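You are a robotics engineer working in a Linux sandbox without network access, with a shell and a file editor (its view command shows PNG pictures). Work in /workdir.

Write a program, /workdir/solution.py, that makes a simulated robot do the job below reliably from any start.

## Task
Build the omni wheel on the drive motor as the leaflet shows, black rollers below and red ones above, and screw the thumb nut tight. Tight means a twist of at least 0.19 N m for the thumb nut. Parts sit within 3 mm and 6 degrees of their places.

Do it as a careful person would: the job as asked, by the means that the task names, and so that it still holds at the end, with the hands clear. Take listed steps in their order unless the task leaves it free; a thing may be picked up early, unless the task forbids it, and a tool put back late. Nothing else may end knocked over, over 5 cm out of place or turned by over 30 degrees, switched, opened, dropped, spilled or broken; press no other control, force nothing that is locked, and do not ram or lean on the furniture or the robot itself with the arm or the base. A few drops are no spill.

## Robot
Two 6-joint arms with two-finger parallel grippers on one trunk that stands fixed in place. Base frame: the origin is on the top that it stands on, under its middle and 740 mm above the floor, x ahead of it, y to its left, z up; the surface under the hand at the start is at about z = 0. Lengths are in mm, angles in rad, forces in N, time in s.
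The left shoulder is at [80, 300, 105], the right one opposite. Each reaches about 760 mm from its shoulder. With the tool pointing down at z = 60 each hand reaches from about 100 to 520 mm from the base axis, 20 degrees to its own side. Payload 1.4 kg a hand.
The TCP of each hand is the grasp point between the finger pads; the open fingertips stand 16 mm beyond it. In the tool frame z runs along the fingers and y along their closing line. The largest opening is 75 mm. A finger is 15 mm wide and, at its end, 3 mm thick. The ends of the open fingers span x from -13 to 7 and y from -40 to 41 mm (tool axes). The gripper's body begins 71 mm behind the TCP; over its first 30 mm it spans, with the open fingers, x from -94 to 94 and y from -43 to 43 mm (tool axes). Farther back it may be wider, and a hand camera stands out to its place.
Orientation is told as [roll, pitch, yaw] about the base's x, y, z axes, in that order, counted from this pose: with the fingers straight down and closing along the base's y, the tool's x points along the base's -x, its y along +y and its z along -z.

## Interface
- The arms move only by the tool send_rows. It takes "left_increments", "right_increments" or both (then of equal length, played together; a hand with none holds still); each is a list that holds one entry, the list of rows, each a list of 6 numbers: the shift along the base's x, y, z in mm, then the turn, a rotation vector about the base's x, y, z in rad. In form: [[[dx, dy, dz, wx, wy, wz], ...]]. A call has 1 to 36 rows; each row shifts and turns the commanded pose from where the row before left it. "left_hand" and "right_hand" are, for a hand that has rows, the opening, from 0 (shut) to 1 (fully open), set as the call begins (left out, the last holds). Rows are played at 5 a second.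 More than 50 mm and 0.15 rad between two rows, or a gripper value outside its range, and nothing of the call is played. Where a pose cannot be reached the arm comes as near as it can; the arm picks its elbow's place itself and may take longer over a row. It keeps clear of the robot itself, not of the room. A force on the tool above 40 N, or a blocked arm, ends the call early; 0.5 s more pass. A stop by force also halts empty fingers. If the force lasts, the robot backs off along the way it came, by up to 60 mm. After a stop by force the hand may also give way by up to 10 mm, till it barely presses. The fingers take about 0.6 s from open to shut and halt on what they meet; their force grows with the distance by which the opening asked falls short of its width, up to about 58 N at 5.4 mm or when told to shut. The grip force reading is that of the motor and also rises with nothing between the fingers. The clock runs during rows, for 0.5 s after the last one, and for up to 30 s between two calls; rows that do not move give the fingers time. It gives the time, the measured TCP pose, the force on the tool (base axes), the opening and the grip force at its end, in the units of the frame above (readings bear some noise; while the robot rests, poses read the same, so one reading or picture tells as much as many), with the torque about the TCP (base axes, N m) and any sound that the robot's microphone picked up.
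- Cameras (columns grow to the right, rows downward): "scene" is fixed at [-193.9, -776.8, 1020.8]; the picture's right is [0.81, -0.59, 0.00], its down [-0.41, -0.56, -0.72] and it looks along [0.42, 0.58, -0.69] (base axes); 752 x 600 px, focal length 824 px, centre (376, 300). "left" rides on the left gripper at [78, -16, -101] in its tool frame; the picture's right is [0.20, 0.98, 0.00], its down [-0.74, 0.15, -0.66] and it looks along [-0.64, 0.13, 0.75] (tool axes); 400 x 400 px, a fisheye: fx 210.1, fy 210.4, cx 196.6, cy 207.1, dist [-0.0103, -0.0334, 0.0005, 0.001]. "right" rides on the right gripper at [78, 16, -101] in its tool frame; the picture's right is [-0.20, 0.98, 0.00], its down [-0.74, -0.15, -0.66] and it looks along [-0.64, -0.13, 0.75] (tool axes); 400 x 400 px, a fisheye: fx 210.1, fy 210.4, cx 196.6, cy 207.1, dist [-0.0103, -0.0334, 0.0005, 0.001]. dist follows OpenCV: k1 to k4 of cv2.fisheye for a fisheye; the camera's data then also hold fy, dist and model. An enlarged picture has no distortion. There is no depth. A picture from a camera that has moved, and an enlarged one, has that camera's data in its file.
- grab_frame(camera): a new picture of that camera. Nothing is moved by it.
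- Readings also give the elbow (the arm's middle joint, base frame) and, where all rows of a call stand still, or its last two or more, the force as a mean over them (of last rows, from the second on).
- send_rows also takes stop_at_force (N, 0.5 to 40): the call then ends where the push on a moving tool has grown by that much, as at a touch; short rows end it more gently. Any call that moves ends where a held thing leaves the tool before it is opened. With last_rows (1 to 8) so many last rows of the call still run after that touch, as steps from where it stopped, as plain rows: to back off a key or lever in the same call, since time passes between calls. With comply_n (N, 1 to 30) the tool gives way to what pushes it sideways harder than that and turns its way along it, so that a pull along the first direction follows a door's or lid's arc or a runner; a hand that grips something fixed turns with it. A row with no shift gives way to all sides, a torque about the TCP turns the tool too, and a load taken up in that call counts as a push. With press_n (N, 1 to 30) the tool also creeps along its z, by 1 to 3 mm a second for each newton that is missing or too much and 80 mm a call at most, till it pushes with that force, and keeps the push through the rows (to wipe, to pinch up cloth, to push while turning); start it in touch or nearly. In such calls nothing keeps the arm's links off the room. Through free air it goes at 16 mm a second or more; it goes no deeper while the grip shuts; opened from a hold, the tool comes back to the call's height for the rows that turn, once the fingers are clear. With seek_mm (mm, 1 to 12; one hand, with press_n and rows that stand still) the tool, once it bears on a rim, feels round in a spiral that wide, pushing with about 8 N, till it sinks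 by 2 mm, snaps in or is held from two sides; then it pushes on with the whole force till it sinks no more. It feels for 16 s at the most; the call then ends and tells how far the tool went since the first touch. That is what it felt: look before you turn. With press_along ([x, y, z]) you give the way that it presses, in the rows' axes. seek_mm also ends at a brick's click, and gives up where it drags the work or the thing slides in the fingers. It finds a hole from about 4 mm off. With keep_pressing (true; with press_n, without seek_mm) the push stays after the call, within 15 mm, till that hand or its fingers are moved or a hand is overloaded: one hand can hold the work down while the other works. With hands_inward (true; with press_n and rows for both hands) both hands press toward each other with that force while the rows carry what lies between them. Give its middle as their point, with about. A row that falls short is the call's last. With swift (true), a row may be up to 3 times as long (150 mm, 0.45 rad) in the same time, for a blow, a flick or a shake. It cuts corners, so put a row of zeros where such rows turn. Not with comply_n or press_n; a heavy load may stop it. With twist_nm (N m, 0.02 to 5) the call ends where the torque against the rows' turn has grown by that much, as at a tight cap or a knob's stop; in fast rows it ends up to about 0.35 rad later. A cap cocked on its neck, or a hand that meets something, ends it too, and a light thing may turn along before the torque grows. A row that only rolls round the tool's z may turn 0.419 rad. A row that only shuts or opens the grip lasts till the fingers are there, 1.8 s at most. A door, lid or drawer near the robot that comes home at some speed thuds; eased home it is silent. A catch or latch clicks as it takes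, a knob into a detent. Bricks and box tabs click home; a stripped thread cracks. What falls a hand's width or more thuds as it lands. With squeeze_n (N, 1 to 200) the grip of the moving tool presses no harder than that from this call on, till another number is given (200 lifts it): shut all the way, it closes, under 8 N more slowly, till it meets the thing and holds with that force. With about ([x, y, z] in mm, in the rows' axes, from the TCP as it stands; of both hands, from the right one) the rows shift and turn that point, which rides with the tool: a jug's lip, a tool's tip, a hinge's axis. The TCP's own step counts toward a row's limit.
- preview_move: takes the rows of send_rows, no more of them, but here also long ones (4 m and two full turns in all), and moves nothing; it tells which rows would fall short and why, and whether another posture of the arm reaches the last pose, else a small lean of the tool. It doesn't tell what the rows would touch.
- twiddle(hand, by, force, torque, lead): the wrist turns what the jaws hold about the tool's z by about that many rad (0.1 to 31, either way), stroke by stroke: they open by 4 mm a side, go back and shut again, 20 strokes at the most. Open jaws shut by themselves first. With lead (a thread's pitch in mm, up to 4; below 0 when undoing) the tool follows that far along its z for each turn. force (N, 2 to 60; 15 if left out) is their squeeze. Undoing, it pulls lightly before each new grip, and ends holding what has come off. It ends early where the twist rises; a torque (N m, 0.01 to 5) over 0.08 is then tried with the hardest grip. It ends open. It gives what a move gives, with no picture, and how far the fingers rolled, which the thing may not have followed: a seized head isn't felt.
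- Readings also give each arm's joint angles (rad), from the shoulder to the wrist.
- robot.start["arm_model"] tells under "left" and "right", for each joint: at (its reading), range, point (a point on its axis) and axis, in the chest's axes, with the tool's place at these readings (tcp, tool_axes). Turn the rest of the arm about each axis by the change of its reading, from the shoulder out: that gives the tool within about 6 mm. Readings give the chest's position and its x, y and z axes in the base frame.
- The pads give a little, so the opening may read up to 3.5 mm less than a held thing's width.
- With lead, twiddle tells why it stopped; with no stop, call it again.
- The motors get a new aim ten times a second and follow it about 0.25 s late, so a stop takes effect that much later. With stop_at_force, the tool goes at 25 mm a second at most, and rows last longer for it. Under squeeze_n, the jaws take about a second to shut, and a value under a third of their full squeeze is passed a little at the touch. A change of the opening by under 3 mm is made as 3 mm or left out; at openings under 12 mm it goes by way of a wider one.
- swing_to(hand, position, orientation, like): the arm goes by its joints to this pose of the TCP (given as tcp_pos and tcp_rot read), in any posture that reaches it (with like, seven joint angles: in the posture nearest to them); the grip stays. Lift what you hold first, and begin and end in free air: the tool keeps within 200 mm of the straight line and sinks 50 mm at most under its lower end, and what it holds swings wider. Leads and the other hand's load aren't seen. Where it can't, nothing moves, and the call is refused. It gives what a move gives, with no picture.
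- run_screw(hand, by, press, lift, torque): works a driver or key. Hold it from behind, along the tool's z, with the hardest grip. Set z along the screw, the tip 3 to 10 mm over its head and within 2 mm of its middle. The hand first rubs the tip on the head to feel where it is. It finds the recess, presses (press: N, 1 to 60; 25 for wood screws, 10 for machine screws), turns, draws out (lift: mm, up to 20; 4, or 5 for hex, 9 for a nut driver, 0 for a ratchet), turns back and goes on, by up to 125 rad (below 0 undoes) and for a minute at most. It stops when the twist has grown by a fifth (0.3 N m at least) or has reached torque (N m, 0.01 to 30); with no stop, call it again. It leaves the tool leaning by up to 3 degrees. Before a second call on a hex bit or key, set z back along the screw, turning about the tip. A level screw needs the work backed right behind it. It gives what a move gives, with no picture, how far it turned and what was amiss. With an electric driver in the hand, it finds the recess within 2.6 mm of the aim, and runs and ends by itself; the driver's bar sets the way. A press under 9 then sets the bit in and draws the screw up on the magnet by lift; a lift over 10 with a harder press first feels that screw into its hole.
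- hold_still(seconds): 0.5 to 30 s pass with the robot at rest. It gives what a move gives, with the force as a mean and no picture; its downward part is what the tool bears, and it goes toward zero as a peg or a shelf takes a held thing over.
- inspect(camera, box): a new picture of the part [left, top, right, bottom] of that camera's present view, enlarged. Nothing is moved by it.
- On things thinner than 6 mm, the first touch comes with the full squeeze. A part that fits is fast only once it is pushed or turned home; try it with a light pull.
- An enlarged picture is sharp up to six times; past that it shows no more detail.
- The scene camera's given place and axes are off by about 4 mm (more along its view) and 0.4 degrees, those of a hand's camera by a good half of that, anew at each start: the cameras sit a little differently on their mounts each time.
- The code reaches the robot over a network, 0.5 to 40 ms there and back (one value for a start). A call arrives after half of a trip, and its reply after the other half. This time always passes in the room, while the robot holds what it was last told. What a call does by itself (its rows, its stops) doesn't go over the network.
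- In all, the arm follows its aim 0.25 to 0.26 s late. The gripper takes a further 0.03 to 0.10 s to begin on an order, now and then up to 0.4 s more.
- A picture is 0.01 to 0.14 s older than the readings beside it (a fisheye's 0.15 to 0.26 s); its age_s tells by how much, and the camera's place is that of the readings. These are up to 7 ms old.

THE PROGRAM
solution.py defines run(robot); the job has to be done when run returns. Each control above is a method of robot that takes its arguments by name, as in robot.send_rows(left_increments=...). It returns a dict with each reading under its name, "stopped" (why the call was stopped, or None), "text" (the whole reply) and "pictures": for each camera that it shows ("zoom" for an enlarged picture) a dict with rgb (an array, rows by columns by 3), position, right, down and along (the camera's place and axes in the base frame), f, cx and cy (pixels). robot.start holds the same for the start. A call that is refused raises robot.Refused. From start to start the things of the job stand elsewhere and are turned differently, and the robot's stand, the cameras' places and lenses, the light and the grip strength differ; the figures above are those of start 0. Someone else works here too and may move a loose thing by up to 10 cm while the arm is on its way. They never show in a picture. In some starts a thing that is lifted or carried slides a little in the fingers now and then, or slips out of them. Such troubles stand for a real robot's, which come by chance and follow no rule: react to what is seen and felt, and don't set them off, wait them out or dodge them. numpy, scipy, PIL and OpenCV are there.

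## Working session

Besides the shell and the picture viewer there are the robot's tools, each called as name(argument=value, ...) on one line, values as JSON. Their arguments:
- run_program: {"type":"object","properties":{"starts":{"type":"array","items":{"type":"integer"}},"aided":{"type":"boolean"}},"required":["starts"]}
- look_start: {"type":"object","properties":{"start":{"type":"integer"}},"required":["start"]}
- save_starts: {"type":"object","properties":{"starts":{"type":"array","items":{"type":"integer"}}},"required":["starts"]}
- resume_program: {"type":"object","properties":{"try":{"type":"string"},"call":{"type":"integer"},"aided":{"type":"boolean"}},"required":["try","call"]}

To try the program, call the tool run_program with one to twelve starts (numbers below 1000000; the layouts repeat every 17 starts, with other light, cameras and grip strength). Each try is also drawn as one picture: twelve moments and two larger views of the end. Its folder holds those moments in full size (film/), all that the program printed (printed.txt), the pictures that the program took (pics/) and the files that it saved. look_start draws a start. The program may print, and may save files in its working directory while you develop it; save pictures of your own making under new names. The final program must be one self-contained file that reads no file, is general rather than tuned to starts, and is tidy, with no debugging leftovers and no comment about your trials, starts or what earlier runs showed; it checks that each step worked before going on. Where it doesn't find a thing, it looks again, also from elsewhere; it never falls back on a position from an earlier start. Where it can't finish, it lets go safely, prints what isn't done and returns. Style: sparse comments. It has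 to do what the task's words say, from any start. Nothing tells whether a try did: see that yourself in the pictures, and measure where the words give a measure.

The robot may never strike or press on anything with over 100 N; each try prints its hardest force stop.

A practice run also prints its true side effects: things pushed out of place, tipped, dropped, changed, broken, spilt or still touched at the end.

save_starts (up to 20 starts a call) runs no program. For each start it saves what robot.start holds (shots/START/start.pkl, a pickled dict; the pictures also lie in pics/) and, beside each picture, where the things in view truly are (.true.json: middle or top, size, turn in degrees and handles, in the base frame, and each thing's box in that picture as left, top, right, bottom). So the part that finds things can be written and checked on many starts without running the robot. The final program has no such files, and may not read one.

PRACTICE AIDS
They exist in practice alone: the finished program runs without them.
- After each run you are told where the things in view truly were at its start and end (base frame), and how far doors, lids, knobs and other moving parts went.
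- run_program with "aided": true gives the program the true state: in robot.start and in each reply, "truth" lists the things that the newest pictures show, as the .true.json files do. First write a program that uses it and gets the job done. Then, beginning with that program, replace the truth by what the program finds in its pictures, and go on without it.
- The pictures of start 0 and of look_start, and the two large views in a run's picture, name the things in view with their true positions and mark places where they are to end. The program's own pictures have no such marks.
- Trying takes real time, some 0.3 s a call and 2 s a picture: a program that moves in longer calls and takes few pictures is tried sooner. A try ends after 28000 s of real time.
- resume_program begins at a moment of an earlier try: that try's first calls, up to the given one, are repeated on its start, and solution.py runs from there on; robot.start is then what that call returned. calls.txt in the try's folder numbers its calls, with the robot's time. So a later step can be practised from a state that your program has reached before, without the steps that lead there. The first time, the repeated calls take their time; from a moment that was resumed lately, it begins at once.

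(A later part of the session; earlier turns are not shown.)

```bash
cd /workdir/dev; cat src/a_base.py src/c_fit.py
```

```text
"""Builds the omni wheel on the drive motor: white plate, black rollers, blue plate, red rollers, yellow plate, nut."""
import collections
import contextlib
import functools
import itertools

import cv2
import numpy as np
from scipy import ndimage
from scipy.spatial import ConvexHull, cKDTree
from scipy.spatial.transform import Rotation

DEG = np.pi / 180
UP = np.array([0.0, 0.0, 1.0])
DOWN = np.diag([-1.0, 1.0, -1.0])


# ---------------------------------------------------------------- poses

def unit(v):
    v = np.asarray(v, float)
    return v / np.maximum(np.linalg.norm(v, axis=-1, keepdims=True), 1e-12)


def rot(v):
    return cv2.Rodrigues(np.array(v, float))[0]


def rotvec(R):
    return Rotation.from_matrix(R).as_rotvec()


def pose(p=(0, 0, 0), R=None):
    T = np.eye(4)
    T[:3, 3] = p
    if R is not None:
        T[:3, :3] = R
    return T


def upright(p, yaw=0.0):
    return pose(p, rot([0, 0, yaw]))


def inv(T):
    return pose(-T[:3, :3].T @ T[:3, 3], T[:3, :3].T)


def apply(T, P):
    return np.asarray(P, float) @ T[:3, :3].T + T[:3, 3]


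def shifted(T, d):
    return pose(T[:3, 3] + d, T[:3, :3])


def nudged(T, x):
    return pose(T[:3, 3] + x[:3], rot(x[3:]) @ T[:3, :3])


def offset(A, B):
    """The shift and the turn that lead from pose B to pose A."""
    return np.r_[A[:3, 3] - B[:3, 3], rotvec(A[:3, :3] @ B[:3, :3].T)]


def yaw_of(T):
    return np.arctan2(T[1, 0] - T[0, 1], T[0, 0] + T[1, 1])


def tilt_of(T):
    return np.arccos(np.clip(T[2, 2], -1, 1))


def wrap(a, period=2 * np.pi):
    return (a + period / 2) % period - period / 2


def turn_between(a, b):
    axis = np.cross(a, b)
    return rot(unit(axis) * np.arctan2(np.linalg.norm(axis), np.dot(a, b)))


def norm(v):
    return np.linalg.norm(v, axis=-1)


# ---------------------------------------------------------------- pictures and model fitting

def ramp(x, a, b):
    return np.clip((x - a) / (b - a), 0, 1)


def tint_of(rgb):
    """The camera's colour cast and brightness, from the green table top."""
    level = np.log(rgb[::3, ::3].reshape(-1, 3) + 8.0)
    red, green, blue = level.T
    table = (2 * green - red - blue > 0.2) & (green > np.maximum(red, blue) + 0.04) & (green > 3.9)
    return np.median(level[table], 0) + [0.16, 0, 0.13] if table.sum() > 50 else np.full(3, 5.0)


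def likeness(rgb, tint, name, faded=1.0):
    """How well pixels suit a colour, or that colour faded by glare, from 0 to 1."""
    level = np.log(rgb + 8.0) - tint
    u, w, bright = faded * (level[..., 0] - level[..., 1]), faded * (level[..., 2] - level[..., 1]), level.max(-1)
    if name == "blue":
        return ramp(w - u, 0.25, 0.5) * ramp(w, 0.1, 0.25)
    if name == "yellow":
        return ramp(w, -0.42, -0.62) * ramp(u, 0.65, 0.45) * ramp(u, -0.05, 0.08)
    if name == "brass":
        return ramp(w, -0.22, -0.4) * ramp(u, -0.12, -0.02)
    if name == "red":
        return ramp(u, 0.4, 0.7) * ramp(w, -0.5, -0.3)
    if name == "green":
        return ramp(u + w, -0.12, -0.22) * ramp(np.abs(u - w), 0.3, 0.18)
    if name == "black":
        return ramp(bright, -0.45, -0.75) * ramp(np.hypot(u, w), 0.3, 0.18)
    if name == "steel":
        return ramp(np.hypot(u, w), 0.4, 0.25)
    neutral = ramp(np.hypot(u, w), 0.18, 0.1)
    return neutral * ramp(bright, -0.25, 0.15) if name == "white" else neutral


class View:
    """A picture with its camera; T takes the camera's axes (right, down, along) into the base frame."""

    def __init__(self, data, tint=None, fixed=False):
        self.rgb, self.fixed = np.ascontiguousarray(data["rgb"]), fixed
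        self.tint = tint_of(self.rgb) if tint is None else tint
        axes = np.array([data["right"], data["down"], data["along"]], float).T
        self.T = pose(data["position"], rot(rotvec(axes)))
        self.f = np.array([data["f"], data.get("fy", data["f"])], float)
        self.c = np.array([data["cx"], data["cy"]], float) - 0.5
        self.k = np.array(data["dist"], float) if data.get("model") == "fisheye" else None
        self.size = np.array(self.rgb.shape[1::-1])
        self.smooth = cv2.GaussianBlur(self.rgb.astype(np.float32), (0, 0), 0.7)

    @property
    def eye(self):
        return self.T[:3, 3]

    def project(self, P):
        d = (np.asarray(P, float) - self.eye) @ self.T[:3, :3]
        if self.k is None:
            return d[..., :2] / np.maximum(d[..., 2:], 1e-3) * self.f + self.c
        r = np.maximum(norm(d[..., :2]), 1e-9)
        a = np.minimum(np.arctan2(r, d[..., 2]), 1.4)
        a = a * np.polyval(np.r_[self.k[::-1], 1], a * a)
        return d[..., :2] * (a / r)[..., None] * self.f + self.c

    def inside(self, uv, margin=2):
        ok = ((uv >= margin) & (uv <= self.size - 1 - margin)).all(-1)
        return ok if self.k is None else ok & (norm(uv - self.c) < 1.02 * self.f[0] - margin)

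    def sample(self, uv):
        flat = np.clip(uv, -9, 9999).reshape(-1, uv.shape[-2], 2).astype(np.float32)
        out = cv2.remap(self.smooth, flat, None, cv2.INTER_LINEAR, borderMode=cv2.BORDER_REPLICATE)
        return out.reshape(uv.shape[:-1] + (3,))

    def shows(self, P, colour):
        """How well the picture suits a colour at these points; 0 outside it."""
        uv = self.project(P)
        return likeness(self.sample(uv), self.tint, colour) * self.inside(uv)


def visible_edges(view, items, blockers=(), limit=500):
    """Points on the visible edges of the (shape, pose) items: place, direction, outward side, outline, colour."""
    found = []
    for shape, T in items:
        eye = apply(inv(T), view.eye)
        to_eye = unit(eye - shape.p)
        f1, f2 = (to_eye * shape.n1).sum(1), (to_eye * shape.n2).sum(1)
        outline = f1 * f2 < 0
        k = outline | (shape.sharp & (f1 > 0.08) & (f2 > 0.08))
        R = T[:3, :3]
        found.append((apply(T, shape.p[k]), shape.t[k] @ R.T, unit(shape.n1[k] + shape.n2[k]) @ R.T,
                      outline[k], shape.colour[k]))
    p, t, out, outline, colour = (np.concatenate(x) for x in zip(*found))
    uv = view.project(p)
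    length = np.minimum(norm(view.project(p + t) - uv), 50) * view.inside(uv, 3)
    step = max(length.sum() / (2 * limit), 2.0)
    k = np.flatnonzero(np.diff(np.floor(np.cumsum(length) / step), prepend=0) > 0)
    for shape, T in list(items) + list(blockers):
        if len(k):
            k = k[~shape.blocks(apply(inv(T), view.eye), apply(inv(T), p[k] + 0.15 * out[k]))]
    return p[k], unit(t[k]), out[k], outline[k], colour[k]


class Probe:
    """Search lines across the model's edges in one view, with the picture's edge strength along them."""

    def __init__(self, view, items, blockers, reach, limit):
        self.view = view
        self.p, t, out, self.outline, self.colour = visible_edges(view, items, blockers, limit)
        if len(self.p) < 4:
            self.p = self.p[:0]
            return
        self.uv = view.project(self.p)
        along = unit(view.project(self.p + 0.1 * t) - self.uv)
        n = np.c_[-along[:, 1], along[:, 0]]
        self.n = n * np.where(((view.project(self.p + 0.1 * out) - self.uv) * n).sum(1) < 0, -1, 1)[:, None]
        steps = np.arange(-reach - 3, reach + 4)
        line = self.uv[:, None] + steps[None, :, None] * self.n[:, None]
        rgb = sum(view.sample(line + s * along[:, None]) for s in (-1.3, 0, 1.3)) / 3
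        level = np.log(rgb + 14)
        change = level[:, 2:] - level[:, :-2]
        grey = change.mean(2, keepdims=True)
        slope = np.sqrt(grey[..., 0] ** 2 + 2 * ((change - grey) ** 2).sum(2))
        left, mid, right = slope[:, 1:-3], slope[:, 2:-2], slope[:, 3:-1]
        peak = (mid > left) & (mid >= right) & view.inside(line[:, 3:-3])
        self.at = steps[3:-3] + np.clip(0.5 * (left - right) / np.minimum(left - 2 * mid + right, -1e-9), -0.5, 0.5)
        height = mid - 0.5 * np.minimum(slope[:, :-4], slope[:, 4:])
        self.strength = peak * np.clip((height - 0.025) / 0.09, 0, 1)
        for name in set(self.colour):
            k = self.colour == name
            like = likeness(rgb[k], view.tint, name)
            if name in ("blue", "red", "yellow"):
                like = np.maximum(like, 0.8 * likeness(rgb[k], view.tint, name, 2.2))
            inner = np.maximum(like[:, :-6], like[:, 1:-5])
            outer = np.minimum(like[:, 5:-1], like[:, 6:])
            if name == "white":
                inner = np.maximum(inner, 0.6 * likeness(rgb[k], view.tint, "grey")[:, 1:-5])
            self.strength[k] *= inner * np.where(self.outline[k, None], 1 - 0.5 * outer, 0.2 + 0.5 * outer)

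    def match(self, points, sigma):
        """For each line: how far along it the likely edge lies from the point, and how sure that is."""
        gap = self.at - ((self.view.project(points) - self.uv) * self.n).sum(1)[:, None]
        w = self.strength * np.exp(-0.5 * (gap / sigma) ** 2)
        total = w.sum(1)
        return (w * gap).sum(1) / (total + 1e-9), total / (total + 0.25)


class Fit:
    def __init__(self, T, score, count):
        self.T, self.score, self.count = T, score, count
        self.merit = score * min(count / 80, 1)


def fit(views, parts, T, prior=None, blockers=(), reaches=(16, 8, 4), limit=400):
    """Moves the rigid set of (shape, pose) parts from pose T till its edges lie on those of the pictures.

    prior is (pose, 6 x 6 information matrix) for shift and turn in the frame of the fit.
    """
    home, stiffness = prior or (T, np.diag([1 / 30.0 ** 2] * 3 + [1 / 0.3 ** 2] * 3))
    score, count = 0.0, 0
    for reach in reaches:
        probes = [Probe(v, [(s, T @ L) for s, L in parts], blockers, reach, limit) for v in views]
        probes = [(p, apply(inv(T), p.p)) for p in probes if len(p.p)]
        if not probes:
            return Fit(T, 0.0, 0)
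        for sigma in np.maximum(reach * np.array([0.55, 0.45, 0.35, 0.27, 0.2, 0.2]), 0.8):
            H, g = stiffness.copy(), stiffness @ offset(home, T)
            for probe, local in probes:
                P = apply(T, local)
                gap, w = probe.match(P, sigma)
                uv = probe.view.project(P)
                J = np.stack([((probe.view.project(P + 0.05 * e) - uv) * probe.n).sum(1) / 0.05 for e in np.eye(3)], 1)
                J = np.c_[J, np.cross(P - T[:3, 3], J)]
                w = w / (10 * sigma ** 2)
                H += J.T @ (J * w[:, None])
                g += J.T @ (w * gap)
            T = nudged(T, np.linalg.solve(H, g))
        sure = np.concatenate([probe.match(apply(T, local), 1.0)[1] for probe, local in probes])
        score, count = sure.mean() / 0.8, len(sure)
    return Fit(T, score, count)


# ---------------------------------------------------------------- searching a picture

CELL = 2.5
SEARCH = {  # colour, height of the outline over the table, over the part's origin, yaws to try
    "white": ("white", 15, 10, np.arange(0, 90, 7.5)),
    "blue": ("blue", 26, 22, np.arange(0, 90, 7.5)),
    "yellow": ("yellow", 19, 6, np.arange(0, 90, 7.5)),
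    "black": ("black", 21, 0, np.arange(0, 180, 15)),
    "red": ("red", 21, 0, np.arange(0, 180, 15)),
    "nut": ("yellow", 11, 11, [0]),
    "motor": ("grey", 6, 6, np.arange(0, 180, 7.5)),
    "rack": ("grey", 4, 4, np.arange(0, 180, 7.5)),
}


@functools.lru_cache(None)
def stencils(name):
    """The thing's outline from above at each yaw: positive within, negative in a band around it."""
    shape, made = SHAPES[name], []
    n = int(norm(shape.points[:, :2]).max() / CELL) + 7
    for yaw in SEARCH[name][3]:
        mask = np.zeros((2 * n + 1, 2 * n + 1), np.uint8)
        for solid in shape.solids:
            if solid.colour != "steel":
                xy = apply(upright([0, 0, 0], yaw * DEG), solid.points)[:, 1::-1] / CELL + n
                cv2.fillConvexPoly(mask, cv2.convexHull((16 * xy).round().astype(np.int32)), 1, shift=4)
        within, around = ndimage.distance_transform_edt(mask), ndimage.distance_transform_edt(1 - mask)
        within, around = (within > 1) & (within < 9), (around > 1) & (around < 6)
        made.append((within / within.sum() - around / around.sum()).astype(np.float32))
    return made


def hunt(view, name, middle=(300, 0), reach=650, count=4):
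    """Rough poses at which the picture, laid out on the table, looks like the thing; the best first."""
    colour, z, lift, yaws = SEARCH[name]
    steps = np.arange(-reach - 90, reach + 90, CELL)
    P = np.stack(np.meshgrid(middle[0] + steps, middle[1] + steps, [z], indexing="ij"), -1)[:, :, 0]
    like = view.shows(P, colour)
    if colour == "grey":
        like = np.maximum(like, 0.6 * view.inside(view.project(P))) * (1 - view.shows(P, "green"))
    scores = np.array([cv2.filter2D(like.astype(np.float32), -1, k) for k in stencils(name)])
    best = scores.max(0) * (norm(P[..., :2] - middle[:2]) < reach)
    peaks = np.argwhere((best == ndimage.maximum_filter(best, 13)) & (best > 0.2))
    peaks = sorted(map(tuple, peaks), key=lambda ij: -best[ij])[:count]
    return [upright(P[i, j] - lift * UP, yaws[scores[:, i, j].argmax()] * DEG) for i, j in peaks]


def spread(mm, degrees):
    """An information matrix for a pose that is known to about so much."""
    return np.diag(1 / np.r_[np.broadcast_to(mm, 3), np.broadcast_to(degrees, 3) * DEG] ** 2)


def scattered(T, rings, step=11.0):
    return [shifted(T, d) for k in range(rings + 1) for d in ring(k * step, 0, max(6 * k, 1))]


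def lookalikes(name, T, riders=()):
    square = (0, 90, 180, 270) if riders else (0, 90)
    angles = {"blue": (0, 22.5, 45, 67.5), "motor": square, "rack": square, "red": (0, 40, -40), "black": (0, 40, -40)}
    return [T @ upright([0, 0, 0], a * DEG) for a in angles.get(name, [0])]


def lock_on(view, name, starts, blockers=(), riders=()):
    """Fits a thing from each of some rough poses, and gives the best fit."""
    pivot = pose(90 * UP * (name == "motor"))
    parts = [(s, inv(pivot) @ L) for s, L in [(SHAPES[name], np.eye(4)), *riders]]
    here = (starts[0] @ pivot)[:3, 3]
    wide = np.clip(9 * norm(view.project(here + view.T[:3, 0]) - view.project(here)), 4, 24)
    reaches = np.geomspace(wide, 3, 3).round().astype(int)
    known = spread([15, 15, 6 if view.fixed else 12], [1, 1, 20] if view.fixed and name not in PLATES else [8, 8, 20])
    best = max((fit([view], parts, T @ pivot, (T @ pivot, known), blockers, reaches, 150) for T in starts),
               key=lambda f: f.merit)
    for _ in range(2):
        best = fit([view], parts, best.T, (shifted(best.T, (here[2] - best.T[2, 3]) * UP), known), blockers, reaches[1:])
    best.T = best.T @ inv(pivot)
    return best


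def find_near(view, name, T, blockers, riders):
    """Finds a thing about where it is thought to be, or else within a hand's breadth of there."""
    best = lock_on(view, name, scattered(T, 3 if name in ("motor", "rack") else 2), blockers, riders)
    if best.merit > 0.65:
        return best
    starts = [[shifted(S, z * UP) for z in (16, -16) for S in scattered(T, 3, 14)]]
    starts += [[S for L in lookalikes(name, rough, riders) for S in scattered(L, 1)]
               for rough in [best.T] + hunt(view, name, T[:3, 3], 130, 3)]
    return max([best] + [lock_on(view, name, some, blockers, riders) for some in starts],
               key=lambda f: f.merit - norm(f.T[:3, 3] - T[:3, 3]) / 1000 - abs(yaw_of(inv(T) @ f.T)) / 40)


def grounded(view, p, z):
    """The point at the same bearing and distance from the camera, but at a known height."""
    d, drop = p - view.eye, z - view.eye[2]
    return view.eye + unit(d * [1, 1, 0]) * np.sqrt(max(d @ d - drop ** 2, 1)) + drop * UP


DRAWINGS = {  # the leaflet's main blots by colour: right and up from the middle of the sheet, radius
    (0.7, 0.7, 0.7): [(-52, 22, 28), (48, 20, 26), (152, 20, 26), (-152, -108, 28), (-50, -110, 28)],
    (0.35, 0.35, 0.35): [(-150, 22, 34), (48, 62, 24), (55, -105, 36)],
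    (0.2, 0.3, 0.55): [(152, 63, 26), (182, 105, 12)],
    (0.7, 0.45, 0.5): [(-153, -68, 24), (-115, -26, 12)],
    (0.7, 0.4, 0.2): [(-50, -70, 18), (-53, -26, 13), (52, -55, 31), (152, -90, 47)],
}


def leaflet_match(view, places, step):
    """How well the picture agrees with the leaflet standing at each of the places (x, y, z, yaw)."""
    u, v = (a.ravel() for a in np.meshgrid(np.arange(-200, 201, step), np.arange(135, -170, -step)))
    ink = np.where(v[:, None] < -152, [0.55, 0.7, 0.58], 1.0)
    for colour, blots in DRAWINGS.items():
        for a, b, r in blots:
            ink[np.hypot(u - a, v - b) < r] = colour
    y, z, c, s = -97 + 0.47 * (v + 152), 0.88 * (v + 152), np.cos(places[:, 3:]), np.sin(places[:, 3:])
    uv = view.project(places[:, None, :3] + np.stack(np.broadcast_arrays(c * u - s * y, s * u + c * y, z), -1))
    w = view.inside(uv)[..., None] + 1e-6
    seen, ink = (x - (w * x).sum(1, keepdims=True) / w.sum(1, keepdims=True)
                 for x in (np.log(view.sample(uv) + 14), np.log(ink)[None]))
    seen, ink = (w * (x - 0.6 * x.mean(2, keepdims=True)) for x in (seen, ink))
    size = (seen ** 2).sum((1, 2)) * (ink ** 2).sum((1, 2)) + 1e-3
    return (seen * ink).sum((1, 2)) * np.sqrt(w.mean((1, 2)) / size)


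def find_leaflet(view):
    """Finds the leaflet, which faces the middle of the table, by its drawings and then by its edges."""
    places = np.array([(x, y, z, np.arctan2(y, x - 250) - np.pi / 2 + a * DEG)
                       for x in range(150, 851, 25) for y in range(-550, 551, 25) if 200 < np.hypot(x - 250, y) < 620
                       for z in ([0] if view.fixed else range(-44, 45, 22)) for a in range(-56, 57, 7)])
    rng = np.random.default_rng(0)
    for step, keep, sway in ((50, 1500, 0), (25, 30, 0), (12, 8, 12), (12, 4, 8), (12, 1, 4)):
        more = np.repeat(places, 40 if sway else 0, 0)
        places = np.r_[places, rng.normal(more, sway * np.array([1, 1, 0.1 if view.fixed else 1, 0.005]))]
        scores = np.concatenate([leaflet_match(view, places[k:k + 3000], step) for k in range(0, len(places), 3000)])
        places = places[np.argsort(-scores)[:keep]]
    middle = pose([0, -25, 134])
    T = upright(places[0, :3], places[0, 3]) @ middle
    known = spread([30, 30, 4], [0.5, 0.5, 8]) if view.fixed else spread(40, 8)
    found = fit([view], [(SHEET, np.eye(4))], T, (T, known), (), (12, 8, 5, 3))
    T = upright(grounded(view, found.T[:3, 3], middle[2, 3]), yaw_of(found.T)) @ inv(middle)
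    return Fit(T, min(found.score, 1.6 * scores.max()), found.count)
```

```bash
cd /workdir/dev; cat src/d_kin.py src/e_robot.py src/f_plan.py
```

```text
# ---------------------------------------------------------------- kinematics

def turns(axis, angles):
    return Rotation.from_rotvec(np.outer(angles, np.eye(3)[axis])).as_matrix()


class Chain:
    """One arm: base yaw, three pitch joints, wrist yaw and roll. Works on arrays of postures and poses."""

    def __init__(self, model, chest):
        self.used = [i for i, axis in enumerate(model["axis"]) if np.any(axis)]
        self.low, self.high = np.array(model["range"])[self.used].T
        self.zero = np.array([0, 0, 0, 0, np.pi / 2, 0])
        points, axes, T = [], [], chest
        for k, straight in zip(self.used, self.zero):
            p, a = np.array(model["point"][k]), unit(model["axis"][k])
            points.append(apply(T, p))
            axes.append(T[:3, :3] @ a)
            R = rot(a * (straight - model["at"][k]))
            T = T @ pose(p - R @ p, R)
        self.sign = np.sign(np.array(axes)[range(6), [2, 1, 1, 1, 0, 2]])
        self.foot = points[0] * [1, 1, 0]
        wrist = np.array([points[5][0], points[5][1], points[4][2]])
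        self.links = np.diff([self.foot, points[1], points[2], points[3], wrist, apply(T, model["tcp"])], axis=0)

    def frames(self, q):
        """The tool's poses and the places of shoulder, elbow, wrist joint, wrist centre and TCP."""
        a = (np.atleast_2d(q) - self.zero) * self.sign
        stages = [turns(2, a[:, 0])]
        for k in (1, 2, 3):
            stages.append(stages[-1] @ turns(1, a[:, k]))
        stages.append(stages[-1] @ turns(0, a[:, 4]) @ turns(2, a[:, 5]))
        points = self.foot + np.cumsum([R @ link for R, link in zip(stages, self.links)], 0).swapaxes(0, 1)
        T = np.tile(np.eye(4), (len(a), 1, 1))
        T[:, :3, :3], T[:, :3, 3] = stages[-1], points[:, -1]
        return (T, points) if np.ndim(q) == 2 else (T[0], points[0])

    def forward(self, q):
        return self.frames(q)[0]

    def solve(self, poses):
        """Joint angles, without regard to the limits; a pose out of reach gets a stretched elbow."""
        T = np.reshape(poses, (-1, 4, 4))
        w = T[:, :3, 3] - T[:, :3, :3] @ self.links[4] - self.foot
        heading = np.arctan2(w[:, 1], w[:, 0])
        M = turns(2, -heading) @ T[:, :3, :3]
        pitch = wrap(np.arctan2(M[:, 0, 2], M[:, 2, 2]) - 2) + 2
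        shoulder, upper, fore, last = (complex(z, x) for x, _, z in self.links[:4])
        d = w[:, 2] + 1j * norm(w[:, :2]) - shoulder - last * np.exp(1j * pitch)
        bend = np.arccos(np.clip((abs(d) ** 2 - abs(upper) ** 2 - abs(fore) ** 2) / (2 * abs(upper * fore)), -1, 1))
        elbow = bend - np.angle(fore / upper)
        lift = np.angle(d / (upper + fore * np.exp(1j * elbow)))
        a = np.c_[heading, lift, elbow, pitch - lift - elbow, -np.arcsin(np.clip(M[:, 1, 2], -1, 1)),
                  np.arctan2(M[:, 1, 0], M[:, 1, 1])]
        q = a * self.sign + self.zero
        return q if np.ndim(poses) == 3 else q[0]

    def slack(self, q):
        """The least room to a joint limit, or to an elbow that is all but stretched."""
        return np.minimum(np.minimum(q - self.low, self.high - q).min(-1), (q[..., 2] - 0.5) / 2)


# ---------------------------------------------------------------- the robot

class Setback(Exception):
    """A step did not go as meant; the work is looked over and the step begun anew."""


class Moved(Setback):
    """A thing was found in a new place, which has been noted."""


class Camera:
    def __init__(self, robot, name):
        self.robot, self.name = robot, name
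        self.lens = View(robot.start["pictures"][name])
        self.fix = np.eye(4)

    def view(self, data):
        view = View(data, self.lens.tint, self.name == "scene")
        view.T = view.T @ self.fix
        return view

    def whole(self):
        return self.view(self.robot.grab_frame(camera=self.name)["pictures"][self.name])

    def zoom(self, P, margin=6.0):
        """An enlarged picture that holds the points, with a margin in mm."""
        lens = self.lens
        d = apply(inv(lens.T), P)
        flat = np.clip(d[:, :2] / np.maximum(d[:, 2:], 1), -1.1, 1.1)
        middle = (flat.min(0) + flat.max(0)) / 2
        half = max(np.ptp(flat, axis=0).max() / 2 + margin / max(d[:, 2].mean(), 60), 0.08 * lens.size[1] / lens.f[0])
        (u0, v0), (u1, v1) = lens.project(apply(lens.T, [[*middle - [half, 0], 1], [*middle + [half, 0], 1]]))
        tall = 8 if lens.k is not None else half * lens.f[0]
        corners = np.clip([u0, (v0 + v1) / 2 - tall, u1, (v0 + v1) / 2 + tall], 0, np.tile(lens.size, 2))
        if (corners[2:] - corners[:2]).min() < 12:
            return self.whole()
        return self.view(self.robot.inspect(camera=self.name, box=[int(c) for c in corners.round()])["pictures"]["zoom"])


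LAG = np.array([7, 19, 18, 18, 15, 18]) * 1e-3
SAG = np.array([0, 1, 4, 1, 0, 0]) * 1e-3
LAG_GAIN = np.array([0.3, 0.2, 0.2, 0.2, 0.25, 0.3])
SAG_GAIN = np.array([0.0, 0.4, 0.4, 0.4, 0.25, 0.15])
MIRROR = np.diag([1.0, -1.0, 1.0, 1.0])
BULK = np.r_[FITTINGS.skin(35), PALM.points, box(-10, 7, -35, 35, 16, 16)]


def hand_parts(T, gap):
    side = pose([0, gap / 2, 0])
    return [(FINGER, T @ side), (FINGER, T @ MIRROR @ side), (PALM, T)]


@functools.lru_cache(None)
def hand_points(gap, fine=True):
    P = FINGER.skin(8)
    if fine:
        P = np.r_[P, FINGER.skin(2)[FINGER.skin(2)[:, 2] > -5], FINGER.skin(3)[FINGER.skin(3)[:, 0] > -40]]
    P = P + [0, gap / 2, 0]
    return np.r_[P, P * [1, -1, 1], PALM.skin(10 if fine else 20), FITTINGS.skin(15)]


class Arm:
    """Drives one arm by its joints, allowing for each one's sag under gravity and lag from friction."""

    def __init__(self, robot, side):
        self.robot, self.side, self.camera = robot, side, Camera(robot, side)
        chest = pose(robot.start["chest position"], np.array(robot.start["chest axes"], float).T)
        self.chain = Chain(robot.start["arm_model"][side], chest)
        self.aim = self.reading(robot.start)
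        self.mount = inv(self.aim) @ self.camera.lens.T
        self.load, self.lag, self.sag = None, LAG, SAG
        self.read(robot.start)

    def reading(self, reply):
        R = Rotation.from_euler("xyz", reply[self.side + "_tcp_rot"]).as_matrix() @ DOWN
        return pose(reply[self.side + "_tcp_pos"], R)

    def read(self, reply):
        self.T = self.reading(reply)
        self.q = self.chain.solve(self.T)
        self.gap, self.twist = reply[self.side + "_finger_gap"], reply[self.side + "_ft_torque"][2]
        self.reply = reply
        self.camera.lens.T = self.T @ self.mount

    def held(self):
        return self.T @ self.load.T

    def parts(self):
        return hand_parts(self.T, self.gap)

    def with_load(self):
        return self.parts() + ([(self.load.shape, self.held())] if self.load else [])

    def column(self):
        return LINK, pose(self.chain.foot - 110 * UP)

    def body(self):
        joints = self.chain.frames(self.q)[1]
        links = [(LINK, pose(a, turn_between(UP, b - a))) for a, b in zip(joints[:2], joints[1:3])]
        return [self.column(), *links, (FITTINGS, self.T), *self.with_load()]

    def own_room(self, q):
        """Room to spare between the hand and the arm's own column and upper arm, and between the arm and the mast."""
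        T, joints = self.chain.frames(q)
        hand = np.einsum("nij,pj->npi", T[:, :3, :3], BULK) + T[:, None, :3, 3]
        links = np.concatenate([np.linspace(joints[:, k], joints[:, k + 1], 8, axis=1) for k in range(3)], 1)
        foot, room = self.chain.foot[None], []
        for P, a, b, least in ((hand, foot, foot + 105 * UP, 78), (hand, joints[:, 0], joints[:, 1], 60),
                               (links, MAST[:1], MAST[1:], 85)):
            d, axis = P - a[:, None], (b - a)[:, None]
            along = np.clip((d * axis).sum(2) / (axis * axis).sum(2), 0, 1)
            room.append(norm(d - along[..., None] * axis).min(1) - least)
        return np.min(room, 0)

    def slack(self, poses):
        """How freely the arm takes these poses; under 0.03 it does not."""
        q = self.chain.solve(poses)
        return np.minimum(self.chain.slack(q), 0.03 + self.own_room(q) / 160)

    def calibrate(self):
        """Finds where the camera truly sits, from where it sees the open fingertips."""
        fingers = hand_parts(np.eye(4), self.gap)[:2]
        tips = np.concatenate([apply(self.T @ L, FINGER.points[FINGER.points[:, 2] > -10]) for _, L in fingers])
        found = fit([self.camera.zoom(tips, 9)], fingers, self.T, (self.T, spread(4, 0.1)), (), (24, 12, 6, 4))
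        if found.score > 0.5:
            mount = inv(found.T) @ self.T @ self.mount
            self.camera.fix = self.camera.fix @ inv(self.mount) @ mount
            self.mount = mount
            self.read(self.reply)
        return found.score > 0.5

    def play(self, postures, gap=None, **options):
        """Sends one row for each posture, rounded as the robot rounds it, and keeps count of its aim."""
        chain = self.chain
        poses = list(chain.forward(np.clip(np.array(postures) - self.sag, chain.low + 0.004, chain.high - 0.004)))
        if gap is not None:
            options[self.side + "_hand"] = float(np.clip(gap / 75, 0, 1))
        while poses:
            rows = []
            while poses and len(rows) < 36:
                d = offset(poses[0], self.aim)
                n = int(max(norm(d[:3]) / 48, norm(d[3:]) / 0.145)) + 1
                rows.append([*(d[:3] / n).round(1).tolist(), *(d[3:] / n).round(4).tolist()])
                self.aim = nudged(self.aim, np.array(rows[-1]))
                poses = poses[n == 1:]
            self.read(self.robot.send_rows(**{self.side + "_increments": [rows]}, **options))
            if self.reply["stopped"]:
                self.aim = self.T
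                raise Setback(self.reply["stopped"])
            if "short by" in self.reply["text"]:
                log('SHORT', [l for l in self.reply["text"].splitlines() if "short by" in l])
                self.reset_aim()

    def reset_aim(self):
        """Makes the present pose the robot's aim, which shifts unseen when a row falls short."""
        here, now = self.T, {key: list(self.reply[f"{self.side}_{key}"]) for key in ("tcp_pos", "tcp_rot", "joint angles")}
        with contextlib.suppress(self.robot.Refused):
            self.read(self.robot.swing_to(hand=self.side, position=now["tcp_pos"], orientation=now["tcp_rot"],
                                          like=now["joint angles"]))
            self.aim = self.T if self.reply["stopped"] else here

    def follow(self, path, step=30.0, gap=None, extra=0.0, wait=0, **options):
        """Goes through the postures, then takes the push off the joints so that they stay where they are."""
        postures = [self.q] * wait
        for a, b in zip([self.q, *path], path):
            d = offset(*self.chain.forward(np.array([b, a])))
            n = int(max(norm(d[:3]), 250 * norm(d[3:]), 250 * np.abs(b - a).max()) / step) + 1
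            way = np.clip((b - a) / 0.002, -1, 1)
            postures += list(np.linspace(a, b, n + 1)[1:] + (self.lag + extra) * way)
        self.play(postures + [postures[-1]] * 2 + [b] * 2, gap, **options)
        log('  mv', self.side, step, extra, gap, *[np.round(1e3 * x, 1).tolist() for x in (b, b - a, self.q - b, self.sag, self.lag)])
        if not extra and gap != 0:
            miss = np.clip(self.q - b, -0.02, 0.02) * np.abs(way)
            self.sag = np.clip(self.sag + SAG_GAIN * miss, -0.03, 0.03)
            self.lag = np.clip(self.lag - LAG_GAIN * miss * way, 0.4 * LAG, 2 * LAG)

    def eased(self, T):
        """The posture for a pose, with the tool leaning outward as far as the wrist needs it."""
        side = np.cross(unit((T[:3, 3] - self.chain.foot) * [1, 1, 0]), UP)
        q = self.chain.solve(np.array([nudged(T, np.r_[0, 0, 0, side * a]) for a in np.arange(0, 1.2, 0.02)]))
        return q[np.argmax(np.minimum(self.chain.slack(q), 0.04))]

    def aloft(self, heading, height):
        """The drawn-in posture at a heading, which counts toward the middle of the table."""
        turn = -np.sign(self.chain.foot[1]) * heading * DEG
        return self.eased(upright(self.chain.foot, turn) @ pose([190, 0, height], DOWN))

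    def line(self, T):
        """Postures along the straight way to a pose."""
        d = offset(T, self.T)
        n = int(max(norm(d[:3]), 100 * norm(d[3:])) / 25) + 1
        return [self.eased(nudged(self.T, d * (k + 1) / n)) for k in range(n)]

    def glide(self, T, step=15.0, gap=None):
        self.follow(self.line(T), step, gap)

    def grip(self, gap, rows=5, **options):
        self.play([self.q] * rows, gap, **options)

    def raised(self, q, dz):
        """The posture with the TCP so much higher, by the shoulder alone."""
        shoulder, *_, tcp = self.chain.frames(q)[1]
        d = tcp - shoulder
        return q - np.eye(6)[1] * (np.arcsin(np.clip((d[2] + dz) / norm(d), -1, 1)) - np.arcsin(d[2] / norm(d)))

    def wrist_steps(self, point, moves):
        """Turns of the three wrist joints that shift a point of the tool along x and y and turn it about z."""
        local = pose(apply(inv(self.T), point))
        here, *moved = self.chain.forward(self.q + 1e-3 * np.eye(7, 6, -1)[[0, 4, 5, 6]]) @ local
        J = np.array([offset(T, here)[[0, 1, 5]] for T in moved]) / 1e-3
        return np.asarray(moves) @ np.linalg.inv(J) @ np.eye(6)[3:]

    def trim(self, point, shift, turn=0.0):
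        """A fine move of a point of the tool: sideways by the wrist, up or down by the shoulder."""
        q = self.q + self.wrist_steps(point, [shift[0], shift[1], turn])
        rise = shift[2] + point[2] - apply(self.chain.forward(q) @ inv(self.T), point)[2]
        self.follow([self.raised(q, rise) if abs(rise) > 1.2 else q])

    def sink(self, depth, push=0.0):
        self.follow([self.raised(self.q, -depth)], 7, extra=push)

    def rock(self, point, depth, sway, twist, push=0.015):
        """Bears down lightly while the wrist sways and twists, so that the held part feels its way in."""
        t = np.arange(31) * np.pi / 5
        size = np.minimum(t / np.pi, 1) * np.minimum(t[::-1] / np.pi, 1)
        steps = self.wrist_steps(point, np.c_[sway * np.cos(t), sway * np.sin(t), twist * np.sin(0.7 * t)] * size[:, None])
        steps += self.lag * np.clip(np.gradient(steps, axis=0) / 0.001, -1, 1)
        down = self.raised(self.q, -depth) + np.eye(6)[1] * (self.lag[1] + push)
        self.play([*(down + steps), down, down])


# ---------------------------------------------------------------- planning

PLATES = {"white": (80.0, 12.0, 0.0), "blue": (92.0, 28.0, np.pi / 4), "yellow": (120.0, 7.0, np.pi / 4)}
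ROLLERS = {"black": "white", "red": "blue"}
PIN_DEPTH, THREAD_TOP, NUT_SEAT, PITCH = 3.5, 136.0, 127.0, 1.5


def seats(plate):
    """The rollers' places in a plate, in its own frame."""
    _, thick, gaps = PLATES[plate]
    return [upright([0, 0, 0], gaps + q) @ upright([SEAT_RADIUS, 0, thick - PIN_DEPTH], np.pi / 2) for q in QUARTERS]


def turned(axis, angle):
    return pose(R=rot(np.eye(3)[axis] * angle))


def alike(name, T, like):
    """The pose that looks the same as T and lies nearest to another."""
    if name in ROLLERS or name == "nut":
        k = 0 if name in ROLLERS else 2
        axis = T[:3, k] * np.sign(T[:3, k] @ like[:3, k])
        return pose(T[:3, 3], turn_between(like[:3, k], axis) @ like[:3, :3])
    return T @ turned(2, np.round(yaw_of(inv(T) @ like) / (np.pi / 2)) * np.pi / 2)


def pinch(pitch, depth):
    """The pitched tool with its lowest corner so deep under the origin, and the fingers centred at that level."""
    R = rot([0, -pitch, 0]) @ DOWN
    P = FINGER.skin(1)[FINGER.skin(1)[:, 2] > -8] @ R.T
    level = P[:, 2].min() + depth
    x = P[P[:, 2] < level, 0]
    return pose([-(x.min() + x.max()) / 2, 0, -level], R)


@functools.lru_cache(None)
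def grips(name):
    """The ways to hold a part, as (cost, tool in the part's frame), and the turns that leave the part the same."""
    if name in PLATES:
        _, thick, gaps = PLATES[name]
        ways = [(((a - 17) / 14) ** 2, upright([0, 0, thick], gaps) @ pinch(a * DEG, 6 if 5 < a < 30 else 4.8))
                for a in range(-15, 56, 5)]
        return ways, [(0.0, turned(2, q)) for q in QUARTERS]
    if name == "nut":
        ways = [(((a - 10) / 20) ** 2, pose([0, 0, 16]) @ pinch(a * DEG, 9)) for a in range(-15, 56, 5)]
        return ways, [(0.0, turned(2, a * DEG)) for a in range(0, 360, 15)]
    ways = [(((a - 8) / 22) ** 2 + (x / 5) ** 2, pose([x, 0, 0], rot([0, -a * DEG, 0]) @ DOWN) @ pose([2, 0, -10]))
            for a in range(-25, 51, 5) for x in (0, -5, 5)]
    return ways, [((a / 22) ** 2, turned(2, flip) @ turned(0, a * DEG)) for a in range(-35, 36, 5) for flip in (0, np.pi)]


class Thing:
    def __init__(self, name, T):
        self.name, self.shape, self.T = name, SHAPES[name], T

    @property
    def place(self):
        return self.T[:3, 3]

    @property
    def part(self):
        return self.shape, self.T


class Room:
    """How much room the hand has, from 0 to 4, among the parts it watches and the others, which are less sure."""

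    def __init__(self, watched, others):
        near = [apply(T, s.skin(2)) for s, T in watched]
        far = [apply(T, s.skin(8)) - drop * UP for s, T in others for drop in (0, 30, 60)]
        self.near, self.far = (cKDTree(np.concatenate(P + [[[0, 0, -999]]]), balanced_tree=False) for P in (near, far))

    def around(self, T, gap):
        fine, rough = hand_points(gap), hand_points(gap, False)
        near = self.near.query(apply(T, fine), distance_upper_bound=10)[0] / np.clip(0.08 * norm(fine), 4, 10)
        far = self.far.query(apply(T, rough), distance_upper_bound=40)[0] / np.minimum(12 + 0.22 * norm(rough), 40)
        return min(4 * near.min(), 4 * far.min(), apply(T, fine)[:, 2].min() + 4, 4.0)


def best_hold(arm, X, tool, turns_, room, gap, rises=(0,), bound=np.inf):
    """The cheapest of the alike tool poses at a part's pose X: (cost, the turn chosen)."""
    poses = np.array([X @ S @ tool for _, S in turns_])
    slack = np.min([arm.slack(pose(z * UP) @ poses) for z in rises], 0)
    costs = np.array([c for c, _ in turns_]) + (np.maximum(0.22 - slack, 0) / 0.11) ** 2
    best = bound, None
    for i in np.argsort(costs):
        if costs[i] >= best[0]:
            break
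        if slack[i] > 0.03:
            free = room.around(poses[i], gap)
            cost = costs[i] + ((4 - free) / 1.1) ** 2
            if free > 0.8 and cost < best[0]:
                best = cost, turns_[i][1]
    return best


def best_sweep(arm, M, tool, room, gap):
    """The longest clockwise stroke at the nut: (cost, the turn at which it begins, its angle)."""
    yaws = np.arange(0, 720, 5) * DEG
    poses = np.array([M @ upright(NUT_SEAT * UP, a) @ tool for a in yaws[:72]])
    ok = np.min([arm.slack(pose(z * UP) @ poses) for z in (0, 16)], 0) > 0.09
    ok[ok] = [room.around(T, gap) > 1.5 for T in poses[ok]]
    run = list(itertools.accumulate(np.tile(ok, 2), lambda n, good: (n + 1) * good, initial=0))[1:]
    angle = min(5 * (max(run) - 1), 130)
    if angle < 45:
        return np.inf, None, 0.0
    return 3 * (130 / angle - 1), turned(2, yaws[np.argmax(run)] - (5 * (max(run) - 1) - angle) / 2 * DEG), angle * DEG


def route(arm, goal, parts):
    """Postures that lead to the goal, over or around the parts."""
    chain = arm.chain
    tree = cKDTree(np.concatenate([apply(T, s.skin(8)) + droop * UP for s, T in parts for droop in (0, 15)]))
    body = hand_points(round(arm.gap), False)[::2]
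    if arm.load:
        body = np.r_[body, apply(arm.load.T, arm.load.shape.skin(10))]

    def room(q):
        T, joints = chain.frames(q)
        hand = np.einsum("nij,pj->npi", T[:, :3, :3], body) + T[:, None, :3, 3]
        links = np.concatenate([np.linspace(joints[:, k], joints[:, k + 1], 7, axis=1) for k in range(3)], 1)[:, 3:]
        return np.min([tree.query(hand, distance_upper_bound=35)[0].min(1), hand[..., 2].min(1) + 10,
                       tree.query(links, distance_upper_bound=80)[0].min(1) - 45,
                       np.minimum(arm.own_room(q) + 15, 35)], 0)

    def over(q, z, radius):
        T = chain.forward(q)
        out = (T[:3, 3] - chain.foot) * [1, 1, 0]
        return arm.eased(shifted(T, max(z - T[2, 3], 0) * UP - unit(out) * max(norm(out) - radius, 0)))

    @functools.lru_cache(None)
    def leg(a, b):
        q = np.linspace(a, b, int(np.abs(np.subtract(a, b)).max() / 0.04) + 2)
        tcp, free = chain.forward(q)[:, :3, 3], room(q)
        steps = norm(np.diff(tcp, axis=0)) + 40 * norm(np.diff(q, axis=0))
        return steps @ (1 + ((35 - free[1:]) / 7) ** 2 + 500 * (free[1:] < least))

    here, there = room(np.array([arm.q, goal]))
    least = min(8, 0.8 * here, max(0.8 * there, 3))
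    stops = [[tuple(over(q, z, r)) for z, r in itertools.product((0, 110, 200, 280, 360), (900, 260, 160))
              if z > 150 or r > 500] for q in (arm.q, goal)]
    ways = [(tuple(arm.q), a, b, tuple(goal)) for k, a in enumerate(stops[0]) for b in (stops[1][0], stops[1][k])]
    ways += [(tuple(arm.q), tuple(arm.q), b, tuple(goal)) for b in stops[1]]
    way = min(ways, key=lambda w: sum(leg(a, b) for a, b in zip(w, w[1:])))
    if sum(leg(a, b) for a, b in zip(way, way[1:])) > 15000:
        raise Setback("no free way for the " + arm.side + " arm")
    return [np.array(b) for a, b in zip(way, way[1:]) if np.abs(np.subtract(a, b)).max() > 0.002] or [goal]
```

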